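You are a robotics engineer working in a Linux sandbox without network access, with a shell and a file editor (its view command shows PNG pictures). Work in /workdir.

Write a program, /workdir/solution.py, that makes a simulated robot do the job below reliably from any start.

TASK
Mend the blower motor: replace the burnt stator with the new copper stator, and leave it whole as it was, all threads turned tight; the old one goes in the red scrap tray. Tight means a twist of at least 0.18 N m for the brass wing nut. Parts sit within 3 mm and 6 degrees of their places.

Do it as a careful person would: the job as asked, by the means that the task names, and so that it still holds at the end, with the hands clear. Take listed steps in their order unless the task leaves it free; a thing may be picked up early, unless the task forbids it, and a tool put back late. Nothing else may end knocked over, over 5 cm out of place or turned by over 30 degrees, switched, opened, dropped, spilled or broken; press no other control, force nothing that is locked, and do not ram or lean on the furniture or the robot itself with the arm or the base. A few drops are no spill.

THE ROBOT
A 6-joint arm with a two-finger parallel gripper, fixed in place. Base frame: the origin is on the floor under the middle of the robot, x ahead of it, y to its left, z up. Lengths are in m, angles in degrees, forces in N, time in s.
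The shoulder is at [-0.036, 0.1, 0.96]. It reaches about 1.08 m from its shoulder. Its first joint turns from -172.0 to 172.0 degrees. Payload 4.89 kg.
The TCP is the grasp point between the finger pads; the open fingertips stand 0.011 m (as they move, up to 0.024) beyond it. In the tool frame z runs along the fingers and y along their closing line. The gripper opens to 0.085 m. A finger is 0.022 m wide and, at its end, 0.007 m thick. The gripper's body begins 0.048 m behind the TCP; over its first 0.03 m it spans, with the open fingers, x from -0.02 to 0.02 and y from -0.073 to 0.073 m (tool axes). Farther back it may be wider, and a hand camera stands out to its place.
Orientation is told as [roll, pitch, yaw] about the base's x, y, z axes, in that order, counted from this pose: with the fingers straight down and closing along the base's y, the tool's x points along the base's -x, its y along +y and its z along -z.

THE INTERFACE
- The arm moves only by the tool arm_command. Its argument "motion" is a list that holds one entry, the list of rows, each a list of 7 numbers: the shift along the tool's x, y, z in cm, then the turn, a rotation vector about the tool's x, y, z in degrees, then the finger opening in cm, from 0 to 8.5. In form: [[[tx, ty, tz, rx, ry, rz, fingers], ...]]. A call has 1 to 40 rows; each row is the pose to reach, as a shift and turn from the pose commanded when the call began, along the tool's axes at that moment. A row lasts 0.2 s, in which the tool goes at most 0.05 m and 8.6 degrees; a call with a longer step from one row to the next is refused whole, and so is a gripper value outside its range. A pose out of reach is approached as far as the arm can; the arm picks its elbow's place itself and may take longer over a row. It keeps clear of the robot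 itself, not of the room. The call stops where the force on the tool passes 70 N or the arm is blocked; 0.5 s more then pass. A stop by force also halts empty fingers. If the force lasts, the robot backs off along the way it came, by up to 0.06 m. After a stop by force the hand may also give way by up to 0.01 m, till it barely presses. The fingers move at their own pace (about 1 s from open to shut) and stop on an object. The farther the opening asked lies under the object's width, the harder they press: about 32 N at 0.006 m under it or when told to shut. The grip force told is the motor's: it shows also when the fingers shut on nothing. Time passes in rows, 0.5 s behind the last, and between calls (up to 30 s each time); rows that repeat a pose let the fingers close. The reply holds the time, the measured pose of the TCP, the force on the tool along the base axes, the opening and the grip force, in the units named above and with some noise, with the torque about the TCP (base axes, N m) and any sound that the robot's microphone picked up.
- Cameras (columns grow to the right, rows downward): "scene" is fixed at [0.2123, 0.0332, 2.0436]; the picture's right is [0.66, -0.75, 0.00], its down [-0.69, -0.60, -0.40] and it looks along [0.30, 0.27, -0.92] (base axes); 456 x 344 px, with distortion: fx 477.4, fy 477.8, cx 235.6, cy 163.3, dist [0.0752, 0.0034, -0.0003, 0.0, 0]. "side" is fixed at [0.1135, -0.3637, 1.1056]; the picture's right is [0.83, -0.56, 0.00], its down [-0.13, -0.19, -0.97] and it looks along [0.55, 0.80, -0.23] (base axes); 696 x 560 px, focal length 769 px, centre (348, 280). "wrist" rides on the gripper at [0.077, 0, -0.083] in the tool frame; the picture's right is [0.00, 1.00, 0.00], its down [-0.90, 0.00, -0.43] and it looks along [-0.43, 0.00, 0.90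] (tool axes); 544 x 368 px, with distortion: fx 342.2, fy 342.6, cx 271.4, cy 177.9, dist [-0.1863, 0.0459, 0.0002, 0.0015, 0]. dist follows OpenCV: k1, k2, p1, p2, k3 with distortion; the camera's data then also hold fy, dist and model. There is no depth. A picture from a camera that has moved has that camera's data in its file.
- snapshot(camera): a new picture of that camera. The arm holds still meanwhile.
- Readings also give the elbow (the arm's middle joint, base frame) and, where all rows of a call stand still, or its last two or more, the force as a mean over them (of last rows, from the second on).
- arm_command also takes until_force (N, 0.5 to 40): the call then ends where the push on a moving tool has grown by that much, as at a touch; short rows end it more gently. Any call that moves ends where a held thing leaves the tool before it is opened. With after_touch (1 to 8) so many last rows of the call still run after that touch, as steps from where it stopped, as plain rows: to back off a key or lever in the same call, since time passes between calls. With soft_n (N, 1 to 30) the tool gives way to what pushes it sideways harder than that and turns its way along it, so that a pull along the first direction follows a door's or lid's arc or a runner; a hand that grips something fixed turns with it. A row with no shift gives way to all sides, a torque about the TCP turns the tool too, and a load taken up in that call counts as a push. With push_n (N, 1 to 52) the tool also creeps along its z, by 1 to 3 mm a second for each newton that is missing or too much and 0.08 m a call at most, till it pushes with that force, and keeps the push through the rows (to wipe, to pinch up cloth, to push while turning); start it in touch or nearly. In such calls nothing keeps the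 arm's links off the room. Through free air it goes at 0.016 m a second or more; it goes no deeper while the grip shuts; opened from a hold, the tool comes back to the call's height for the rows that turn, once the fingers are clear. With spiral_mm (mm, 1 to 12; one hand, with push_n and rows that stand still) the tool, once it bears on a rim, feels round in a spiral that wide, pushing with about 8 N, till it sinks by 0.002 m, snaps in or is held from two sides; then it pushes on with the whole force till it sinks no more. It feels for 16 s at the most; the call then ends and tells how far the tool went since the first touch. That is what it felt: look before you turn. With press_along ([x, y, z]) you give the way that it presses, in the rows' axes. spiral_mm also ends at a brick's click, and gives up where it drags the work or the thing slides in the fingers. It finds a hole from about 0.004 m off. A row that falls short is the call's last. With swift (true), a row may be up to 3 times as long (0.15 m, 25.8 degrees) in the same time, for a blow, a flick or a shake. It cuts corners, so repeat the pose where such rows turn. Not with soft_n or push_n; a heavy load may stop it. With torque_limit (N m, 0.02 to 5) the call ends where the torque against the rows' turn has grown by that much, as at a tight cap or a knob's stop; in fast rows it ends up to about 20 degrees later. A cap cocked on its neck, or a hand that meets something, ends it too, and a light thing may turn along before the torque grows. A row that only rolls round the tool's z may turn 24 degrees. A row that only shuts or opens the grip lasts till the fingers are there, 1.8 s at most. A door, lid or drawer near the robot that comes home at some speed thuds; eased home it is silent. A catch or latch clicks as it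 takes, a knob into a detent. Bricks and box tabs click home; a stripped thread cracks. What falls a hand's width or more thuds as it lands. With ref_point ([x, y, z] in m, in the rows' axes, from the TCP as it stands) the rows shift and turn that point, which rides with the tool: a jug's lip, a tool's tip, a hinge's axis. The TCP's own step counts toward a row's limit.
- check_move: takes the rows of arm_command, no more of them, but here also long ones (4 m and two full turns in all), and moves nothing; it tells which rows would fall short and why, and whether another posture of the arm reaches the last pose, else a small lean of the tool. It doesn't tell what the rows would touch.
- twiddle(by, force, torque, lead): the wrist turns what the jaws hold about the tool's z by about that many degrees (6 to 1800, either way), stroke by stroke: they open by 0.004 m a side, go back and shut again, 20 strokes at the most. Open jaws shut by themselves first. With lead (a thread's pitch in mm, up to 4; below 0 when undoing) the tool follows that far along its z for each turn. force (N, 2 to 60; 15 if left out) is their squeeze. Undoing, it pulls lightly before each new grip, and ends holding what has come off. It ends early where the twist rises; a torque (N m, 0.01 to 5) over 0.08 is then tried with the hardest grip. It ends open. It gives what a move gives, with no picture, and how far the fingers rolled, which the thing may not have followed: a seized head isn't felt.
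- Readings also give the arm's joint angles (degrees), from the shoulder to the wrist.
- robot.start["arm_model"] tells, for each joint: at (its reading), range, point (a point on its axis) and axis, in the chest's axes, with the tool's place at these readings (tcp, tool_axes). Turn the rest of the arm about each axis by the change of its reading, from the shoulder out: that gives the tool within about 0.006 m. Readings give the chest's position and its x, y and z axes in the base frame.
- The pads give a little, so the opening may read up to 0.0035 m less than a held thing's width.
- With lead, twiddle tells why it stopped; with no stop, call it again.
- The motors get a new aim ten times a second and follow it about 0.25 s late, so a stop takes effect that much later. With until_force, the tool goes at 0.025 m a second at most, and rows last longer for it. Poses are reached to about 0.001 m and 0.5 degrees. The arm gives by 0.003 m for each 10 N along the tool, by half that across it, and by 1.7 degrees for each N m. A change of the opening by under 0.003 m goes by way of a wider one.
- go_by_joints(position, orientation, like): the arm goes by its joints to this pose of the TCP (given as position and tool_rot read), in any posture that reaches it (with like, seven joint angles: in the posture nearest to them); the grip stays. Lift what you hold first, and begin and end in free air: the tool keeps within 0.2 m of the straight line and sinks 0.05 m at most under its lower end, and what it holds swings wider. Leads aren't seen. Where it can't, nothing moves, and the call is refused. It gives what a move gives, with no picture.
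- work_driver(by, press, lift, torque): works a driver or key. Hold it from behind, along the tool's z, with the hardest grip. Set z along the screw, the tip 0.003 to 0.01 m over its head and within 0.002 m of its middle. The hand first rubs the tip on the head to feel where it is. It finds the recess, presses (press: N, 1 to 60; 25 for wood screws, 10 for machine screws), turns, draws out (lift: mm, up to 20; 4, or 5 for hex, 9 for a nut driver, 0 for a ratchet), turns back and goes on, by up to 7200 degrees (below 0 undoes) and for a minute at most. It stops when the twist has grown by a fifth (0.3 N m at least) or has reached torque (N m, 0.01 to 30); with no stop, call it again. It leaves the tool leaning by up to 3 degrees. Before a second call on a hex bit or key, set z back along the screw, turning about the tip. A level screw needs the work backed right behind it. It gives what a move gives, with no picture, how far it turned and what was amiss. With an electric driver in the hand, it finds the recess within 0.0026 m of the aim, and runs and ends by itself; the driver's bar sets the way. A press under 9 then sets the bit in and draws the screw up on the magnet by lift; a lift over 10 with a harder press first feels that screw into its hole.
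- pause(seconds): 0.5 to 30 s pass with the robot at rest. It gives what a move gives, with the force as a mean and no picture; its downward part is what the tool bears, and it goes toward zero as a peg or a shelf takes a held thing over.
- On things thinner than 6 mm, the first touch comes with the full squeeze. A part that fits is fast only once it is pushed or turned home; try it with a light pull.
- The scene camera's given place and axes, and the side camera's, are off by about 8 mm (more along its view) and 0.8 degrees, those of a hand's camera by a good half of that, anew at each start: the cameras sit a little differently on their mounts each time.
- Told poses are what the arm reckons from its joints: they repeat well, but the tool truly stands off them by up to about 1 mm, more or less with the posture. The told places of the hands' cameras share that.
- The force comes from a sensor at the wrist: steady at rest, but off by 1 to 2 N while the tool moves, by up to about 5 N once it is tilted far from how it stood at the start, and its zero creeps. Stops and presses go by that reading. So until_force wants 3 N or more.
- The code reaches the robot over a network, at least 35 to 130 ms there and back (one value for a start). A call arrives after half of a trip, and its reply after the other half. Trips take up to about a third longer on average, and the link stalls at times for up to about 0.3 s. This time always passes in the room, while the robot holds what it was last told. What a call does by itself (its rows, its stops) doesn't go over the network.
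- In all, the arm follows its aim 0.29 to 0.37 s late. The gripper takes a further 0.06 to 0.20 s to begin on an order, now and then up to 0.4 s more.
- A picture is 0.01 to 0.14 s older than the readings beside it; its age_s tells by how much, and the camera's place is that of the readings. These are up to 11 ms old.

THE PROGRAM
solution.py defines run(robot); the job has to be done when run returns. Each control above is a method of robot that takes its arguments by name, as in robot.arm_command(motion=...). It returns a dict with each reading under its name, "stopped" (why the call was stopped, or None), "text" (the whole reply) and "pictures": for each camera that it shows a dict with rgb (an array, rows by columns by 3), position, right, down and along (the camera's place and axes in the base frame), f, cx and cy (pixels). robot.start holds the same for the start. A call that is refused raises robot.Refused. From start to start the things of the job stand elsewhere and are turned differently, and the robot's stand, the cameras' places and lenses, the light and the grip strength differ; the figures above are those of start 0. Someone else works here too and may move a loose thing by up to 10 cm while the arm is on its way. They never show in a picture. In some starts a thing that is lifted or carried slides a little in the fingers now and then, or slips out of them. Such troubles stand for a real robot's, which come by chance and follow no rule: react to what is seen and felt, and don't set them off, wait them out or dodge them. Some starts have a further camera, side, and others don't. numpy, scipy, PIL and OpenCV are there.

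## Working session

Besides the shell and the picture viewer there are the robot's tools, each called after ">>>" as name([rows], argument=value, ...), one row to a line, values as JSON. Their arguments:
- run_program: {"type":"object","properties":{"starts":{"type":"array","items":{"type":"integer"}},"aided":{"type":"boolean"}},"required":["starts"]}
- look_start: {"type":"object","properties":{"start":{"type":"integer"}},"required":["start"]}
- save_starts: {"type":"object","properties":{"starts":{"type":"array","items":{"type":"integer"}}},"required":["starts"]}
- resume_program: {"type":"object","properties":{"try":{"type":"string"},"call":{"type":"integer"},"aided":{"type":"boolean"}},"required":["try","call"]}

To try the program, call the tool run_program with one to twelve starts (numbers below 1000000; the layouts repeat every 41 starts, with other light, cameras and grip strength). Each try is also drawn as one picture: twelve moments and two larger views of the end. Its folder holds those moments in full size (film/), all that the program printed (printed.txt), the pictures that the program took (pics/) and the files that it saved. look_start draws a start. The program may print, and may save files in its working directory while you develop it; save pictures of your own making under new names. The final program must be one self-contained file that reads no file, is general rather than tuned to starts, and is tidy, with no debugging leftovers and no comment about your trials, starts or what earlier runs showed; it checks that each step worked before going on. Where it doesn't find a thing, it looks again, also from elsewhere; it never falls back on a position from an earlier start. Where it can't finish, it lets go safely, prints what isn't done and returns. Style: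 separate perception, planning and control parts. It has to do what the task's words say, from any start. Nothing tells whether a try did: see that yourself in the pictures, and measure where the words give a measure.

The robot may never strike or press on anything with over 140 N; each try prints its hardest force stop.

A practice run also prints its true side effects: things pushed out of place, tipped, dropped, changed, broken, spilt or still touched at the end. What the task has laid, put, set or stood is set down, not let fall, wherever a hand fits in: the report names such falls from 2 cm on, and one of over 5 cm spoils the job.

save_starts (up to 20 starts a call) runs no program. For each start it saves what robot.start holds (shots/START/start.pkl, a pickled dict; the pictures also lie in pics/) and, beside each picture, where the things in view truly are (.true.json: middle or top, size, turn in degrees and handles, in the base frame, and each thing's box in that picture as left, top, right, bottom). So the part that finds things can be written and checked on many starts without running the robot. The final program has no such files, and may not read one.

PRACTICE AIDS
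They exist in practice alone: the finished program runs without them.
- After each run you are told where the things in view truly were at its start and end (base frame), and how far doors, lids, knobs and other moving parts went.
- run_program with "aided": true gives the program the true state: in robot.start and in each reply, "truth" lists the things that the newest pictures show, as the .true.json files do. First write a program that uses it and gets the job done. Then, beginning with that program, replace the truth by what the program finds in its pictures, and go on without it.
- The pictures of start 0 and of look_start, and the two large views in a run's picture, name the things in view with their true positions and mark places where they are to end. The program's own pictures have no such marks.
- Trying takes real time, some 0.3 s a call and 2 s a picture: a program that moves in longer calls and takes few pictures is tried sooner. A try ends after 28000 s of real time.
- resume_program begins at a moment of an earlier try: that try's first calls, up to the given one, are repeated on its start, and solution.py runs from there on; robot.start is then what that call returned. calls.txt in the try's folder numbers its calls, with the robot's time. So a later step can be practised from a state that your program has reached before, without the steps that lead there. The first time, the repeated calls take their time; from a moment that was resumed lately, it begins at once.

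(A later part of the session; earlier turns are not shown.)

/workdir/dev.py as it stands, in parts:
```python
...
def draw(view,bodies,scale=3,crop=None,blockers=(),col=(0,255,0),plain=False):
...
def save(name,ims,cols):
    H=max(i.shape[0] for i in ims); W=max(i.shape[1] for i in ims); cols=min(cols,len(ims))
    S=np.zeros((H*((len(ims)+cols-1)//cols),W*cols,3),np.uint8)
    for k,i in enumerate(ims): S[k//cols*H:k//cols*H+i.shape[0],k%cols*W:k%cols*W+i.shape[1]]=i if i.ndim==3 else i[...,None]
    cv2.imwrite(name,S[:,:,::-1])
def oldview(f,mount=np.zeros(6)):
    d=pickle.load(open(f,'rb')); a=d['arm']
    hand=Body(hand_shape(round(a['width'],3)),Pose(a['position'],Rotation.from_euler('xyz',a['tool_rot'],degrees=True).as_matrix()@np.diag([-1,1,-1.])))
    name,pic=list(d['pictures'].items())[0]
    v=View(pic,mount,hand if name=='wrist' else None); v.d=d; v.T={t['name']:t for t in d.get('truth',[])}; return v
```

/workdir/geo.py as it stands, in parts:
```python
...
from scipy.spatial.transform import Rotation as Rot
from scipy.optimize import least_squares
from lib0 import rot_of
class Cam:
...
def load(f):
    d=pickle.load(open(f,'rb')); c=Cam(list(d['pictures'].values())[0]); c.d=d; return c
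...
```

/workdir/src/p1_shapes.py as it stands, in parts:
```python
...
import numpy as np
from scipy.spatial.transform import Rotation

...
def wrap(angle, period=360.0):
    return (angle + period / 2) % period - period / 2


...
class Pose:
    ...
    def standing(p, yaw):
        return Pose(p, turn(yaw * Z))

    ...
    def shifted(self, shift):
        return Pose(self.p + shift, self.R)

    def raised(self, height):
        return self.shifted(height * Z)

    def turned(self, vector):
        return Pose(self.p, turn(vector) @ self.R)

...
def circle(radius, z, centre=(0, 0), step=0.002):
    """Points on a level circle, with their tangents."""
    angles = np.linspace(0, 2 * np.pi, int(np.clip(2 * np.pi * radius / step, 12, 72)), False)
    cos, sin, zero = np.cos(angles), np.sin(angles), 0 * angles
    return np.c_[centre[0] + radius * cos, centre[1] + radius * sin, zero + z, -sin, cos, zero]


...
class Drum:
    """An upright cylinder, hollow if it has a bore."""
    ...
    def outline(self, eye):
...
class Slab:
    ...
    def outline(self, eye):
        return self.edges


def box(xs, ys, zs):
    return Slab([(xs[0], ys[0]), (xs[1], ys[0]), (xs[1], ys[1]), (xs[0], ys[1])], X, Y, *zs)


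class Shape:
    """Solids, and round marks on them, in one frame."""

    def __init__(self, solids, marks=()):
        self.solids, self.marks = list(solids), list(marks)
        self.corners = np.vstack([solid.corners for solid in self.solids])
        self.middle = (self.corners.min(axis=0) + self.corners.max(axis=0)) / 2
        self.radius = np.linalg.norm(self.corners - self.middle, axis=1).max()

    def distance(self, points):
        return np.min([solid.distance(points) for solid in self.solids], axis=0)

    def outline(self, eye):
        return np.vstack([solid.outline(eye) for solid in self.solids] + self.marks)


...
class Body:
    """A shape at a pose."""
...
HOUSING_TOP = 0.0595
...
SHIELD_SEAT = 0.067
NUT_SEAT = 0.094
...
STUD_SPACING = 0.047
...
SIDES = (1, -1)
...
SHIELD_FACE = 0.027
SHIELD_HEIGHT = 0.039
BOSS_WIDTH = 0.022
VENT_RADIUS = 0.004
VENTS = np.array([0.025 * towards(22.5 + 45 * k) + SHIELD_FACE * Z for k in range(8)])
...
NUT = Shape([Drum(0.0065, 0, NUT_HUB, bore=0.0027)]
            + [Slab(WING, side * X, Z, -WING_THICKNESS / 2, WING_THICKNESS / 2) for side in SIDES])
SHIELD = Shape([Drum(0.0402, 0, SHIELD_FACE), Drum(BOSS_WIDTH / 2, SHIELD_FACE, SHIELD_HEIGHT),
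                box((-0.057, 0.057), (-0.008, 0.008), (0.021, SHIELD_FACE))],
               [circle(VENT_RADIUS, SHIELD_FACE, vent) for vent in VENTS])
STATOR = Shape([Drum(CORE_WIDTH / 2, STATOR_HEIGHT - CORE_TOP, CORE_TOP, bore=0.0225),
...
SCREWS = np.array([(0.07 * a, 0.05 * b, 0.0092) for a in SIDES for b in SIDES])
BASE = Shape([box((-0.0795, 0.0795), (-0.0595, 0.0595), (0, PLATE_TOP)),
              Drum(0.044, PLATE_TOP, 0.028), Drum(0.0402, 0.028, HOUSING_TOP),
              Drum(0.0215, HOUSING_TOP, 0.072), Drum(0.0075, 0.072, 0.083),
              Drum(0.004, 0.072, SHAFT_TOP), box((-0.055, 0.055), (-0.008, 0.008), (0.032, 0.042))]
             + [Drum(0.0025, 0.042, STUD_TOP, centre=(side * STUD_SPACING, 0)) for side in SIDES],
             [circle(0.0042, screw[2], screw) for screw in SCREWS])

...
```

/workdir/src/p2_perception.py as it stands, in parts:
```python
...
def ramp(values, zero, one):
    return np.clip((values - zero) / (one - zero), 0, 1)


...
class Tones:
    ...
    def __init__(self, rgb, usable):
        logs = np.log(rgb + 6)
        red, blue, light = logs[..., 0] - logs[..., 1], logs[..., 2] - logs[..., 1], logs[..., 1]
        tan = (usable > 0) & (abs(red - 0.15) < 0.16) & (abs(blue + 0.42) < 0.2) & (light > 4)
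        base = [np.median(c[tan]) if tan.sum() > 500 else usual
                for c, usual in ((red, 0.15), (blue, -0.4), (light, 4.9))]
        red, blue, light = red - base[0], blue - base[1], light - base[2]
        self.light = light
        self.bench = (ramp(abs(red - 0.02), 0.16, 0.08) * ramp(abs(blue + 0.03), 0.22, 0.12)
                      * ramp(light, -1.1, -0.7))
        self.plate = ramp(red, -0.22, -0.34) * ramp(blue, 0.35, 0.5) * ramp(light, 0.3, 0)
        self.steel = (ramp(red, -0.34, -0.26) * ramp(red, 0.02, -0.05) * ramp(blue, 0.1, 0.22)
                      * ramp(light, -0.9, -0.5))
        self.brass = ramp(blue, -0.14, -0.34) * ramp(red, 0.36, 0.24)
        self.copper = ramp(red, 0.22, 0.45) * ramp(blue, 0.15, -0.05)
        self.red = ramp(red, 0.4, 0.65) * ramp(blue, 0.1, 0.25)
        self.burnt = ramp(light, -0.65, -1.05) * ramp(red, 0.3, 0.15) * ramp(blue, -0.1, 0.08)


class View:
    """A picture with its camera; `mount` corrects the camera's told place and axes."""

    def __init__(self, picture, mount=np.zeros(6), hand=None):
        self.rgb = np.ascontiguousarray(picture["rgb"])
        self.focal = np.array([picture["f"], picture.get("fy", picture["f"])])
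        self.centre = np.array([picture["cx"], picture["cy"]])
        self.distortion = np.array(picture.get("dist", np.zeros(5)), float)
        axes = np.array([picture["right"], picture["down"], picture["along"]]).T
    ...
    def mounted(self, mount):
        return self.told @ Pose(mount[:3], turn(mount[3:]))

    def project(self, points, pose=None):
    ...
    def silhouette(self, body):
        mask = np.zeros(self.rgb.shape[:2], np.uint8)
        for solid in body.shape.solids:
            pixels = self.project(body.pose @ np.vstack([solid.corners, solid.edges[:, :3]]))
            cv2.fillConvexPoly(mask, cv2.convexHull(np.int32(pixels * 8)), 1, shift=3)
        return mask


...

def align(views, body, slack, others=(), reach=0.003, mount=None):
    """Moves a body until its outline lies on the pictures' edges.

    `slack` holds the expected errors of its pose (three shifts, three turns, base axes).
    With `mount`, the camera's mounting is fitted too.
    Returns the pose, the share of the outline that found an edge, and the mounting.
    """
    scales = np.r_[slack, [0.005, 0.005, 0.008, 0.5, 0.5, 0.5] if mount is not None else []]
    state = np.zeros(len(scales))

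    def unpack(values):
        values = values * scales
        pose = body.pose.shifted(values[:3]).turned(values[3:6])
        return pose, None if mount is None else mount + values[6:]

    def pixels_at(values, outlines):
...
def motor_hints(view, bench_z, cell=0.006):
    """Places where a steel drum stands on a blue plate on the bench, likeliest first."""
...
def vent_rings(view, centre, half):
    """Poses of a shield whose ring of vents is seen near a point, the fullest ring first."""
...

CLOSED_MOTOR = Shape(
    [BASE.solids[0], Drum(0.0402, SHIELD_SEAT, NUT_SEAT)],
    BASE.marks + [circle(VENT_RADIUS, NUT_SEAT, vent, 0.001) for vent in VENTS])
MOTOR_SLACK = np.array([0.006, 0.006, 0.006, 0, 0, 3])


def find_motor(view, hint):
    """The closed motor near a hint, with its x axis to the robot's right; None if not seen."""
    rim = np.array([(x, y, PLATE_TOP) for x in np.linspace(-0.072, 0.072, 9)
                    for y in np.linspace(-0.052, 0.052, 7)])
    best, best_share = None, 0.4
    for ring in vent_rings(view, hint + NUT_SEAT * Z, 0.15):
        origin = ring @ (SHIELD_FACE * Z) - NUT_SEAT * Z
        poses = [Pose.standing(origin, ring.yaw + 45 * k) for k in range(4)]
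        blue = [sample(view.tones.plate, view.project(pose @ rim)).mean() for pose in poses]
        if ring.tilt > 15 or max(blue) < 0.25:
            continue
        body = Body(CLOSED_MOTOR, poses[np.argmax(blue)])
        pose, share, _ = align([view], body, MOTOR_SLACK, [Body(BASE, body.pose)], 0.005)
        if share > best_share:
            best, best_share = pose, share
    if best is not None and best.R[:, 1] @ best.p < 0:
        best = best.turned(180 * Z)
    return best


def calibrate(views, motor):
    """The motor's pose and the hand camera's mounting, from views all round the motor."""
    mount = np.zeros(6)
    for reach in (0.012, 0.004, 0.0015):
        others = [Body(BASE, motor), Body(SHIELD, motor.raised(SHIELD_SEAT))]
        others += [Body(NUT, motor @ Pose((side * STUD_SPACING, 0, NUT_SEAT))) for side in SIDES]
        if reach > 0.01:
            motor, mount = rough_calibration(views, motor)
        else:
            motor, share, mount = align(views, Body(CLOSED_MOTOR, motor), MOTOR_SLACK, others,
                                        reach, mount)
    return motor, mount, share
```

View /workdir/v/a.png

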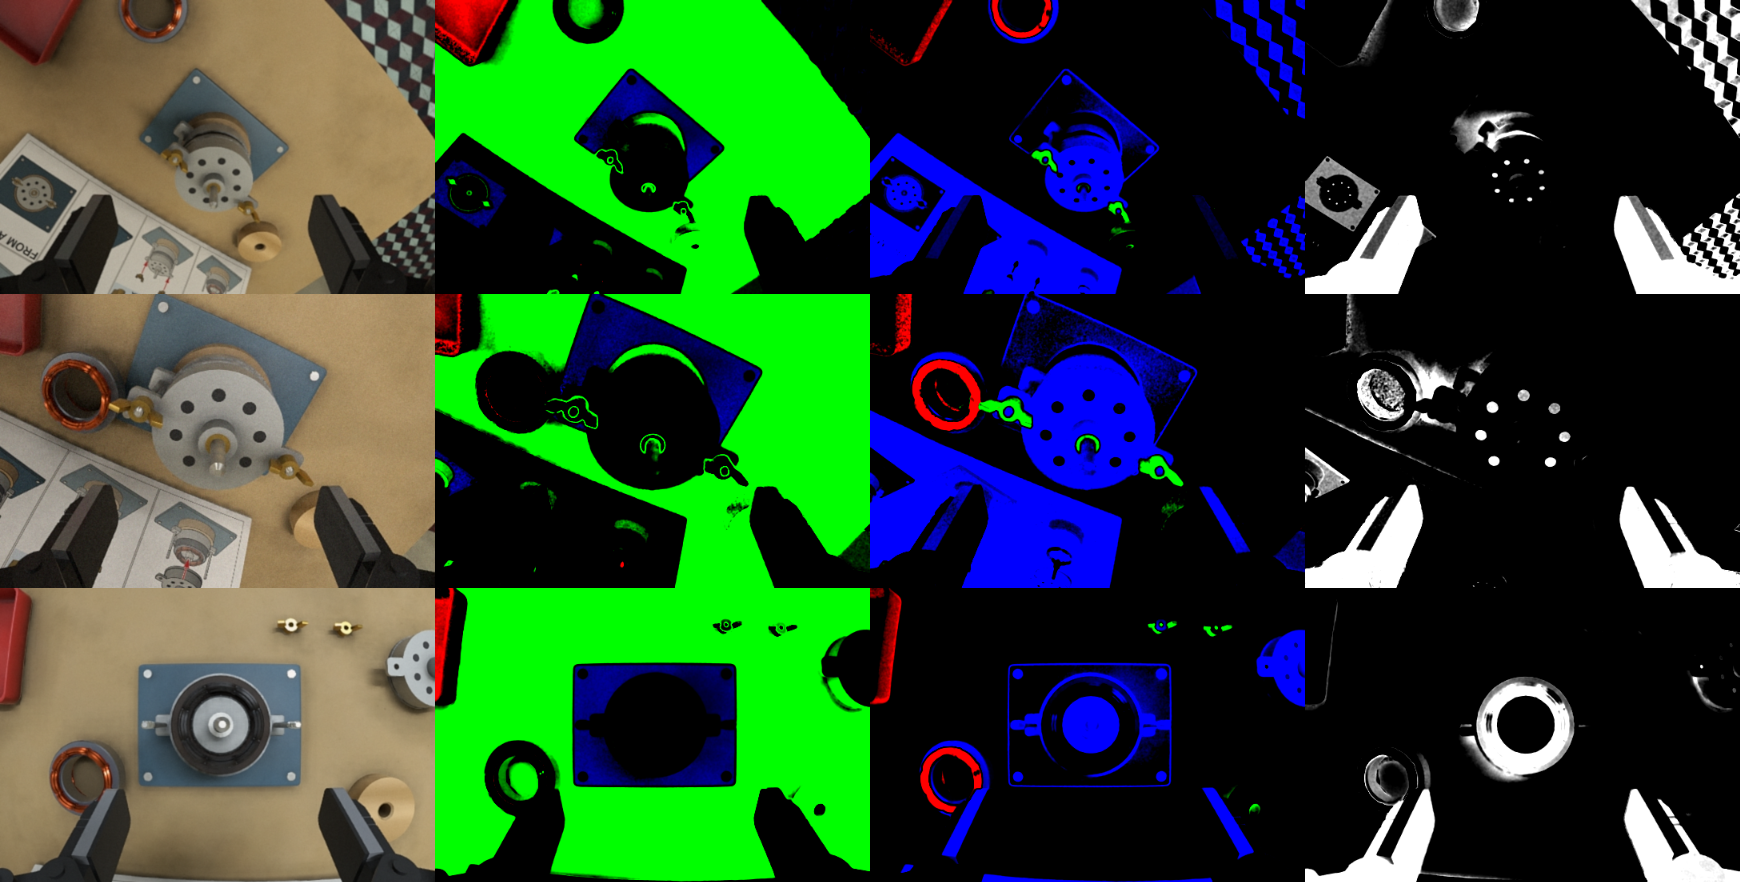

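```bash
cd /workdir && cat > t3.py <<'E'
exec(open('dev.py').read())
def feats(v):
    logs=np.log(v.smooth+6); f=np.dstack([logs[...,0]-logs[...,1],logs[...,2]-logs[...,1],logs[...,1]])
    tan=(v.open>0)&(abs(f[...,0]-0.15)<0.16)&(abs(f[...,1]+0.42)<0.2)&(f[...,2]>4)
    b=np.median(f[tan],0); return f-b,b
D={k:[] for k in ('plate','shield','tray','copper','burnt','brass')}; B=[]
for fn in sorted(glob.glob('runs/014_start*/[oc][0-3].pkl')+glob.glob('runs/016_start*/o.pkl')+glob.glob('runs/016_start*/s[03].pkl')+['runs/012_start0/d.pkl','runs/013_start0/c2.pkl']):
    v=oldview(fn); f,b=feats(v); B.append(b)
    def add(k,m):
        m=(m>0)&(v.open>0)
        if m.sum()>50: D[k].append(f[m][np.random.permutation(m.sum())[:300]])
    er=lambda m,k: cv2.erode(np.uint8(m),np.ones((k,k))); di=lambda m,k: cv2.dilate(np.uint8(m),np.ones((k,k)))
    t=v.T.get('motor rotor') or v.T.get('motor end shield')
    if t and '014' in fn or 'o.pkl' in fn:
        M=Pose.standing([*t['centre'][:2],0.735],t['yaw'])
        add('plate',er(v.silhouette(Body(Shape(BASE.solids[:1]),M)),21)&~di(v.silhouette(Body(Shape([Drum(0.05,0,0.11)]),M)),25)&(f[...,0]<-0.1))
        add('shield',er(v.silhouette(Body(Shape([Drum(0.04,0.093,0.094)]),M)),21)&er(f[...,2]>-0.4,5)&er(f[...,1]>0,5))
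    add('brass',er(f[...,1]<-0.14,3)&(f[...,0]<0.3)&di((f[...,1]<-0.45)&(f[...,0]<0.25),5)&~di(f[...,0]>0.5,15))
    if 'motor scrap' in v.T:
        t=v.T['motor scrap']; add('tray',er(v.silhouette(Body(TRAY,Pose.standing([*t['top'][:2],0.735],t['yaw']))),11)&(f[...,0]>0.2))
    if 'new copper stator' in v.T:
        t=v.T['new copper stator']; add('copper',er(v.silhouette(Body(STATOR,Pose([*t['centre'][:2],0.735])))&(f[...,0]>0.2),3))
    if '013' in fn or '012' in fn:
        t=v.T['burnt stator']; add('burnt',er(v.silhouette(Body(STATOR,Pose(np.array(t['centre'])-0.019*Z)))&(f[...,2]<-0.6),5))
print('bench',np.percentile(B,[0,50,100],axis=0).T)
for k,d in D.items():
    a=np.vstack(d); print(k,len(d)); print(np.percentile(a,[2,15,50,85,98],axis=0).T.round(2))
im=np.zeros((500,700,3),np.uint8)
for k,c in zip(D,[(80,120,255),(200,200,200),(255,0,80),(255,140,0),(0,160,0),(255,255,0)]):
    for p in np.vstack(D[k])[::3]: cv2.circle(im,(int(200+p[0]*280),int(230-p[1]*240)),1,c,-1)
for x in np.arange(-.5,1.8,.5): cv2.line(im,(int(200+x*280),0),(int(200+x*280),500),(90,90,90))
for y in np.arange(-1,1,.5): cv2.line(im,(0,int(230-y*240)),(700,int(230-y*240)),(90,90,90))
save('v/a.png',[im],1)
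E
python3 t3.py
```

```text
bench [[ 0.0862  0.1399  0.1773]
 [-0.3923 -0.3384 -0.2559]
 [ 4.7961  5.0022  5.2154]]
plate 36
[[-0.38 -0.36 -0.34 -0.31 -0.18]
 [ 0.31  0.36  0.41  0.43  0.44]
 [-1.07 -0.87 -0.45 -0.26 -0.07]]
shield 38
[[-0.17 -0.16 -0.15 -0.14 -0.11]
 [ 0.2   0.25  0.28  0.3   0.31]
 [-0.3  -0.16  0.01  0.14  0.28]]
tray 34
[[ 0.39  0.59  0.77  0.96  1.19]
 [-0.06  0.07  0.24  0.29  0.32]
 [-1.91 -1.47 -1.02 -0.74 -0.53]]
copper 48
[[ 0.4   0.54  0.66  0.78  0.99]
 [-0.77 -0.56 -0.35 -0.16 -0.  ]
 [-2.09 -1.45 -1.08 -0.73 -0.24]]
burnt 2
[[-0.16 -0.12 -0.07  0.02  0.07]
 [-0.    0.06  0.22  0.27  0.31]
 [-2.6  -1.88 -1.31 -0.98 -0.8 ]]
brass 45
[[ 0.03  0.07  0.11  0.17  0.22]
 [-0.82 -0.61 -0.46 -0.36 -0.26]
 [-1.27 -0.87 -0.59 -0.33 -0.02]]
```

View /workdir/v/a.png

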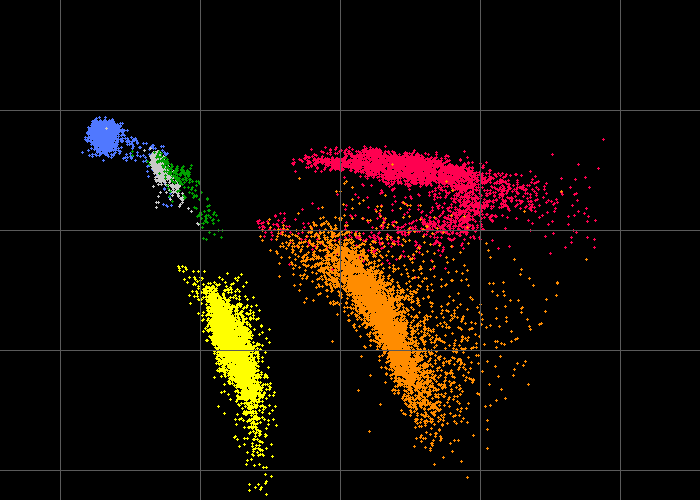

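```bash
cd /workdir && python3 - <<'E'
s=open('src/p2_perception.py').read()
a=s.index("        self.bench = ("); b=s.index("class View:")
s=s[:a]+'''        self.bench = (ramp(abs(red - 0.02), 0.16, 0.08) * ramp(abs(blue + 0.03), 0.2, 0.12)
                      * ramp(light, -1.3, -0.9))
        self.plate = ramp(red, -0.21, -0.28) * ramp(blue, 0.25, 0.33) * ramp(light, 0.4, 0.1)
        self.steel = (ramp(red, -0.27, -0.21) * ramp(red, 0, -0.06) * ramp(blue, 0.08, 0.17)
                      * ramp(light, -0.9, -0.5))
        self.brass = ramp(blue, -0.12, -0.28) * ramp(red, 0.36, 0.26)
        self.copper = ramp(red, 0.25, 0.42) * ramp(blue, 0, -0.14)
        self.red = ramp(red, 0.35, 0.55) * ramp(blue, -0.08, 0.06)
        self.burnt = (ramp(light, -0.6, -0.95) * ramp(red, -0.27, -0.19) * ramp(red, 0.22, 0.1)
                      * ramp(blue, -0.08, 0.05))


'''+s[b:]
s=s.replace("(abs(red - 0.15) < 0.16) & (abs(blue + 0.42) < 0.2)","(abs(red - 0.15) < 0.14) & (abs(blue + 0.36) < 0.18)").replace("((red, 0.15), (blue, -0.4), (light, 4.9))","((red, 0.14), (blue, -0.34), (light, 5))")
s=s.replace("MOTOR_SLACK = np.array([0.006, 0.006, 0.006, 0, 0, 3])\n","")
s=s.replace("align([view], body, MOTOR_SLACK, [Body(BASE, body.pose)], 0.005)","align([view], body, slack(0.006, 0.01, 1, 3), closed_motor(body.pose), 0.005)")
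s=s.replace('''def find_motor(''','''def closed_motor(motor):
    return [Body(BASE, motor), Body(SHIELD, motor.raised(SHIELD_SEAT))] + [
        Body(NUT, motor @ Pose((side * STUD_SPACING, 0, NUT_SEAT))) for side in SIDES]


def find_motor(''')
s=s.replace('''def align(views, body, slack, others=(), reach=0.003, mount=None):
    """Moves a body until its outline lies on the pictures' edges.

    `slack` holds the expected errors of its pose (three shifts, three turns, base axes).
    With `mount`, the camera's mounting is fitted too.''','''def slack(across, up, tilt, yaw):
    """The expected errors of a pose: three shifts and three turns, in the base's axes."""
    return np.array([across, across, up, tilt, tilt, yaw])


MOUNT_SLACK = slack(0.005, 0.008, 0.5, 0.5)


def align(views, body, errors, others=(), reach=0.003, mount=None):
    """Moves a body, within its expected errors, until its outline lies on the pictures' edges.

    With `mount`, the camera's mounting is fitted too.''')
s=s.replace("scales = np.r_[slack, [0.005, 0.005, 0.008, 0.5, 0.5, 0.5] if mount is not None else []]","scales = np.r_[errors, [] if mount is None else MOUNT_SLACK]")
a=s.index("def calibrate(")
s=s[:a]+'''def calibrate(sightings):
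    """The motor's pose and the hand camera's mounting, from (view, motor as seen there) pairs."""
    marks = np.vstack([VENTS + SHIELD_SEAT * Z, SCREWS])
    first = sightings[0][1]

    def pose_of(values):
        return first.shifted(values[6:9] / 100).turned(values[9] * Z)

    def misses(values):
        points = pose_of(values) @ marks
        return np.concatenate([values[:6] / 2] + [
            np.ravel(view.project(points, view.mounted(values[:6] * MOUNT_SLACK))
                     - view.project(seen @ marks)) for view, seen in sightings])

    values = least_squares(misses, np.zeros(10), loss="soft_l1").x
    motor, mount = pose_of(values), values[:6] * MOUNT_SLACK
    return align([view for view, _ in sightings], Body(CLOSED_MOTOR, motor),
                 slack(0.005, 0.005, 0, 2), closed_motor(motor), 0.0012, mount)
'''
open('src/p2_perception.py','w').write(s)
s=open('src/p1_shapes.py').read()
s=s.replace("from scipy.spatial","from scipy.optimize import least_squares\nfrom scipy.spatial")
open('src/p1_shapes.py','w').write(s)
E
cat > t2.py <<'E'
exec(open('dev.py').read())
import json
e=[]
for n in range(30):
    d=pickle.load(open(f'shots/{n}/start.pkl','rb')); v=View(d['pictures']['scene'])
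    T={t['name']:t for t in json.load(open(f'shots/{n}/pics/000_scene.true.json'))['things']}
    h=motor_hints(v,0.735); c=[t for k,t in T.items() if 'shield' in k or 'rotor' in k][0]['centre']
    e.append((len(h),int(np.linalg.norm(h[0][:2]-c[:2])*1000)))
print(e)
sets=[sorted(glob.glob('runs/008_start0/cal*.pkl'))]+[sorted(glob.glob(f'runs/014_start{n}/[oc][0-9].pkl')) for n in (2,5,8,10,13,17)]+[[f] for f in glob.glob('runs/016_start*/o.pkl')]
for fs in sets:
    S=[]; t0=time.time()
    for f in fs:
        v=oldview(f); t=v.T['motor end shield']; c=np.array([*t['centre'][:2],0.735])
        m=find_motor(v,c+[0.02,0.02,0])
        if m is None: print(f,'none')
        else: S.append((v,m))
    if not S: continue
    t1=time.time(); m,sh,mount=calibrate(S)
    print(fs[0][5:17],len(S),np.round((m.p-c)*1000,2),round(wrap(m.yaw-t['yaw']),2),'share %.2f'%sh,(mount*[1e3,1e3,1e3,1,1,1]).round(2),'%.1f %.1f'%(t1-t0,time.time()-t1))
E
python3 t2.py
```

```text
[(3, 41), (2, 2), (3, 16), (2, 11), (2, 20), (2, 18), (2, 8), (2, 29), (2, 3), (2, 7), (2, 10), (2, 25), (2, 10), (2, 29), (2, 20), (2, 14), (2, 6), (2, 22), (2, 9), (3, 3), (2, 4), (2, 14), (2, 4), (2, 8), (2, 18), (2, 23), (2, 17), (2, 30), (2, 18), (2, 11)]
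008_start0/c 7 [0.73 0.83 0.17] -1.19 share 0.68 [-0.98 -5.81  0.84 -0.85 -0.51  1.24] 1.3 0.8
runs/014_start2/c0.pkl none
014_start2/c 4 [-1.34 -1.4   0.02] -0.45 share 0.69 [ 2.51 -4.05  3.61 -0.91  0.01  0.37] 0.8 0.4
runs/014_start5/c1.pkl none
runs/014_start5/c2.pkl none
014_start5/c 3 [-0.23 -1.41  0.94] 0.18 share 0.74 [ 0.59  0.76  7.09 -0.36 -0.37 -0.51] 0.6 0.3
014_start8/c 5 [-1.64  0.54 -0.36] -0.12 share 0.77 [ 2.34 -2.49 -1.57  0.36  0.44  0.13] 0.8 0.5
runs/014_start10/c1.pkl none
014_start10/ 4 [ 0.02 -1.12 -0.09] 0.43 share 0.81 [-0.35  0.07 -3.4  -0.15  0.28 -0.46] 0.8 0.5
runs/014_start13/c1.pkl none
014_start13/ 4 [ 1.58 -1.39  3.68] -0.71 share 0.43 [-3.51  4.99  1.31  0.12  0.58  0.17] 0.7 0.4
014_start17/ 5 [ 0.49 -0.95  1.78] 0.37 share 0.54 [  3.82   3.33 -16.86  -0.76   0.16  -0.1 ] 0.8 0.5
016_start2/o 1 [ 1.41 -4.39  4.55] -0.27 share 0.83 [ 0.37 -3.3  -1.55 -0.93 -0.08 -0.05] 0.2 0.1
016_start10/ 1 [ 2.15  0.83 -2.52] -0.01 share 0.86 [-1.7  -2.68 -0.24 -0.75  0.49  0.29] 0.1 0.1
016_start13/ 1 [-1.18 -1.47  0.62] -0.1 share 0.67 [-1.47 -2.66 -0.38 -0.7   0.43  0.26] 0.2 0.1
016_start22/ 1 [ 7.29  1.03 -7.21] -0.01 share 0.86 [-1.78 -1.29 -0.23 -0.36  0.47  0.29] 0.2 0.1
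016_start5/o 1 [-0.88  4.59  6.05] -0.06 share 0.89 [-0.18 -0.22 -0.99 -0.1   0.04  0.02] 0.1 0.1
016_start25/ 1 [ 4.54 -1.88 -1.27] -0.23 share 0.89 [ 0.25 -2.17 -0.83 -0.63 -0.04 -0.03] 0.1 0.1
016_start19/ 1 [1.3  2.02 1.7 ] -0.16 share 0.87 [-0.85 -3.35 -0.16 -0.93  0.25  0.15] 0.1 0.1
016_start17/ 1 [  5.6   -2.39 -13.88] 0.23 share 0.85 [-1.49 -4.15 -0.11 -1.11  0.43  0.25] 0.1 0.1
```

```bash
cd /workdir && cat > t4.py <<'E'
exec(open('dev.py').read())
ims=[]
for f in ['runs/008_start0/cal0.pkl','runs/008_start0/cal1.pkl','runs/008_start0/cal2.pkl','runs/008_start0/cal4.pkl','runs/014_start2/c0.pkl','runs/014_start13/c1.pkl']:
    v=oldview(f); t=v.T['motor end shield']; c=np.array([*t['centre'][:2],0.735])
    rs=vent_rings(v,c+NUT_SEAT*Z,0.15); print(f,[((r@(SHIELD_FACE*Z)-c-NUT_SEAT*Z).round(4),round(r.tilt,1),round(wrap(r.yaw-t['yaw'],45),1)) for r in rs])
    m=find_motor(v,c)
    if m is None: m=Pose.standing(c,t['yaw'])
    print('   ',m.p-c,m.tilt,wrap(m.yaw-t['yaw']))
    ims.append(draw(v,[Body(CLOSED_MOTOR,m)],2,(130,0,410,280),closed_motor(m)))
save('v/a.png',ims,3)
E
python3 t4.py
```

```text
runs/008_start0/cal0.pkl [(array([0.0014, 0.0026, 0.0031]), 0.9, 0.0), (array([-0.0002,  0.0025,  0.0033]), 52.7, -1.4)]
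    [0.0004 0.0018 0.0027] 0.9519551536951663 -0.0013837006650874173
runs/008_start0/cal1.pkl [(array([-0.0031,  0.002 ,  0.0037]), 0.9, -0.4), (array([-0.003 ,  0.0004,  0.0039]), 52.7, -1.9)]
    [-0.0025  0.0013  0.0029] 0.6933693485655533 0.03860875846788758
runs/008_start0/cal2.pkl [(array([-0.001 , -0.0029,  0.0058]), 1.7, -0.5), (array([ 0.0006, -0.0028,  0.0059]), 52.7, -2.5), (array([ 0.0137, -0.015 ,  0.0161]), 30.9, 1.6), (array([ 0.0147, -0.0155,  0.0154]), 72.8, 14.8)]
    [-0.0024 -0.0014  0.0013] 0.3680983679138105 0.7667742440335417
runs/008_start0/cal4.pkl [(array([ 0.0024, -0.0011,  0.0041]), 0.9, 0.0), (array([0.0023, 0.0006, 0.0043]), 52.6, -13.0)]
    [ 0.0013 -0.0007  0.0031] 0.8880999003131886 0.04201966836421889
runs/014_start2/c0.pkl [(array([-0.0002, -0.0045,  0.0049]), 2.5, -0.6), (array([-0.0015, -0.0056,  0.005 ]), 51.9, -2.1)]
    [0. 0. 0.] 0.0 0.0
runs/014_start13/c1.pkl [(array([ 0.0029, -0.0043,  0.002 ]), 1.4, -0.7), (array([ 0.0038, -0.0057,  0.0022]), 48.7, -4.5)]
    [0. 0. 0.] 0.0 0.0
```

View /workdir/v/a.png

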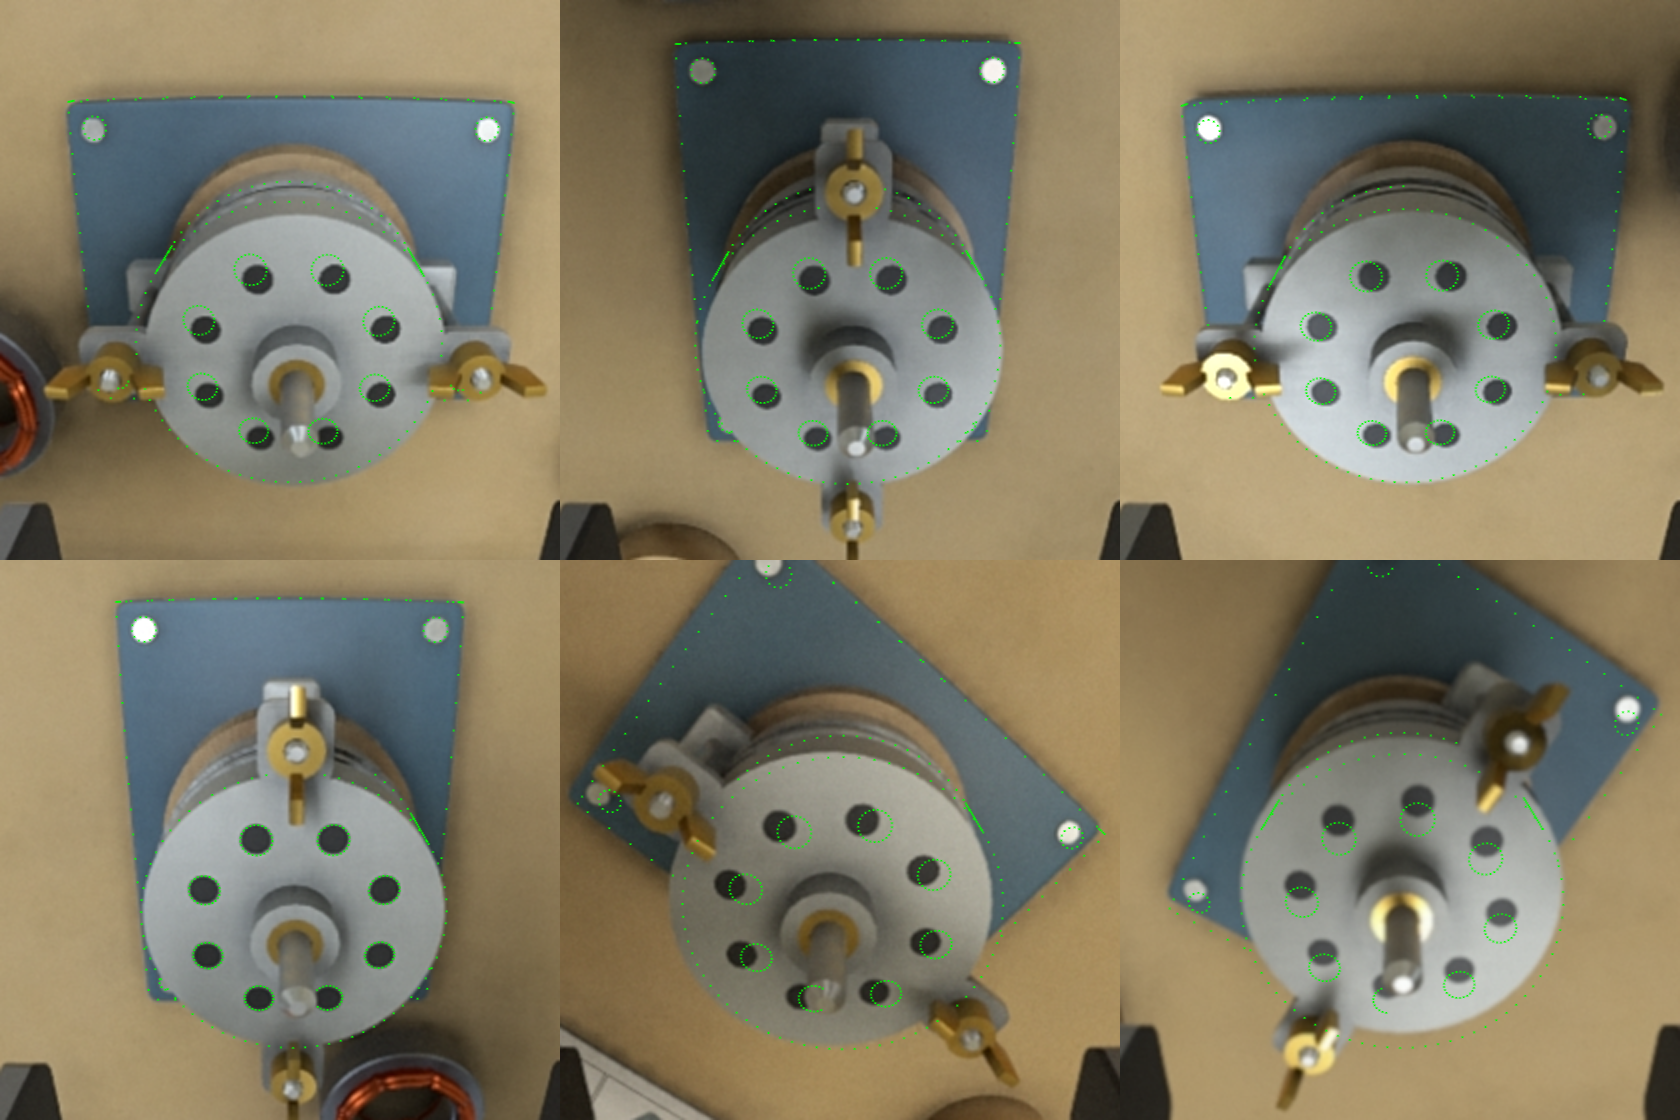

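```bash
cd /workdir && python3 - <<'E'
s=open('src/p1_shapes.py').read()
s=s.replace('''    """Solids, and round marks on them, in one frame."""

    def __init__(self, solids, marks=()):
        self.solids, self.marks = list(solids), list(marks)
''','''    """Solids in one frame; if it has marks, these are the lines it is recognised by."""

    def __init__(self, solids, marks=()):
        self.solids, self.marks = list(solids), list(marks)
''')
s=s.replace("return np.vstack([solid.outline(eye) for solid in self.solids] + self.marks)","return np.vstack(self.marks or [solid.outline(eye) for solid in self.solids])")
s=s.replace("""               [circle(VENT_RADIUS, SHIELD_FACE, vent) for vent in VENTS])""","""               [circle(VENT_RADIUS, SHIELD_FACE, vent, 0.001) for vent in VENTS]
               + [circle(0.0402, SHIELD_FACE), circle(BOSS_WIDTH / 2, SHIELD_HEIGHT)]
               + [circle(0.003, SHIELD_FACE, (side * STUD_SPACING, 0)) for side in SIDES])""")
s=s.replace("""[circle(0.0042, screw[2], screw) for screw in SCREWS])""","""[circle(0.0042, screw[2], screw, 0.001) for screw in SCREWS])
CLOSED_MOTOR = Shape(
    BASE.solids + [Drum(0.0402, HOUSING_TOP, NUT_SEAT), Drum(0.0115, NUT_SEAT, 0.1065)]
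    + [box((side * 0.032, side * 0.062), (-0.008, 0.008), (0.088, 0.111)) for side in SIDES],
    BASE.marks + [circle(VENT_RADIUS, NUT_SEAT, vent, 0.001) for vent in VENTS]
    + [circle(0.0402, NUT_SEAT)])""")
open('src/p1_shapes.py','w').write(s)
s=open('src/p2_perception.py').read()
a=s.index("CLOSED_MOTOR = Shape("); b=s.index("def find_motor(")
s=s[:a]+s[b:]
s=s.replace("slack(0.006, 0.01, 1, 3), closed_motor(body.pose), 0.005)","slack(0.006, 0.01, 1, 3), reach=0.004)").replace("closed_motor(motor), 0.0012, mount)","reach=0.0012, mount=mount)")
s=s.replace("""        origin = ring @ (SHIELD_FACE * Z) - NUT_SEAT * Z
        poses = [Pose.standing(origin, ring.yaw + 45 * k) for k in range(4)]""","""        origin = ring @ (SHIELD_FACE * Z) - NUT_SEAT * Z
        poses = [Pose.standing(origin, ring.yaw + 45 * k) for k in range(4)]""")
s=s.replace("""        body = Body(CLOSED_MOTOR, poses[np.argmax(blue)])
        pose, share, _ = align([view], body, slack(0.006, 0.01, 1, 3), reach=0.004)""","""        body = Body(CLOSED_MOTOR, poses[np.argmax(blue)])
        pose, share, _ = align([view], body, slack(0.006, 0.01, 1, 3), reach=0.004)""")
s=s.replace("    first = sightings[0][1]\n","    first = Pose.standing(sightings[0][1].p, sightings[0][1].yaw)\n")
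open('src/p2_perception.py','w').write(s)
E
python3 t2.py | tail -n +2
```

```text
008_start0/c 7 [-0.5   0.05  0.06] -0.43 share 0.91 [-3.11 -4.74  1.51 -0.53  0.14  0.61] 0.9 0.4
014_start2/c 5 [-0.87 -1.73 -0.16] -0.2 share 0.87 [ 2.83 -2.81  2.29 -0.69 -0.12  0.04] 0.5 0.4
014_start5/c 5 [1.01 0.55 1.03] 0.0 share 0.87 [ 1.35  0.86  5.69 -0.19 -0.19 -0.18] 0.6 0.4
014_start8/c 5 [-0.65  0.33 -0.28] 0.11 share 0.87 [ 2.79 -2.55 -1.39  0.33  0.3  -0.25] 0.6 0.3
014_start10/ 5 [ 0.06 -0.29 -0.19] 0.16 share 0.87 [-1.09 -0.2  -3.24 -0.21  0.51 -0.06] 0.6 0.3
014_start13/ 5 [ 0.99 -0.79  0.07] 0.12 share 0.82 [-1.57  2.15  0.73 -0.31  0.38 -0.11] 0.5 0.3
014_start17/ 5 [-0.09 -0.82 -0.28] 0.18 share 0.88 [  4.81   2.26 -14.15  -0.59   0.12   0.17] 0.6 0.3
016_start2/o 1 [-1.59 -6.36  0.92] -0.17 share 0.90 [ 0.13 -2.99  0.45 -0.13 -0.01 -0.01] 0.1 0.1
016_start10/ 1 [ 1.5  -2.77 -4.45] -0.06 share 0.94 [-1.55 -2.51  0.13 -0.18  0.12  0.12] 0.1 0.1
016_start13/ 1 [ 0.36 -0.14  0.7 ] -0.11 share 0.89 [-0.09 -0.3  -0.09 -0.72  0.27  0.13] 0.1 0.1
016_start22/ 1 [ 7.87 -1.39 -8.4 ] 0.04 share 0.93 [-1.52 -0.73 -0.09 -0.04  0.08  0.1 ] 0.1 0.1
016_start5/o 1 [-0.95  1.21  6.21] -0.06 share 0.94 [ 0.08 -0.23 -0.07 -0.56 -0.2  -0.1 ] 0.1 0.1
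016_start25/ 1 [ 2.79 -3.28 -3.7 ] -0.18 share 0.94 [-0.05 -2.16  0.22 -0.14  0.01  0.01] 0.1 0.1
016_start19/ 1 [-1.12 -0.98 -0.49] -0.18 share 0.93 [-0.66 -2.93  0.23 -0.19  0.07  0.06] 0.1 0.1
016_start17/ 1 [  2.5   -6.5  -16.73] 0.33 share 0.90 [-0.96 -3.59  0.31 -0.16  0.08  0.07] 0.1 0.1
```

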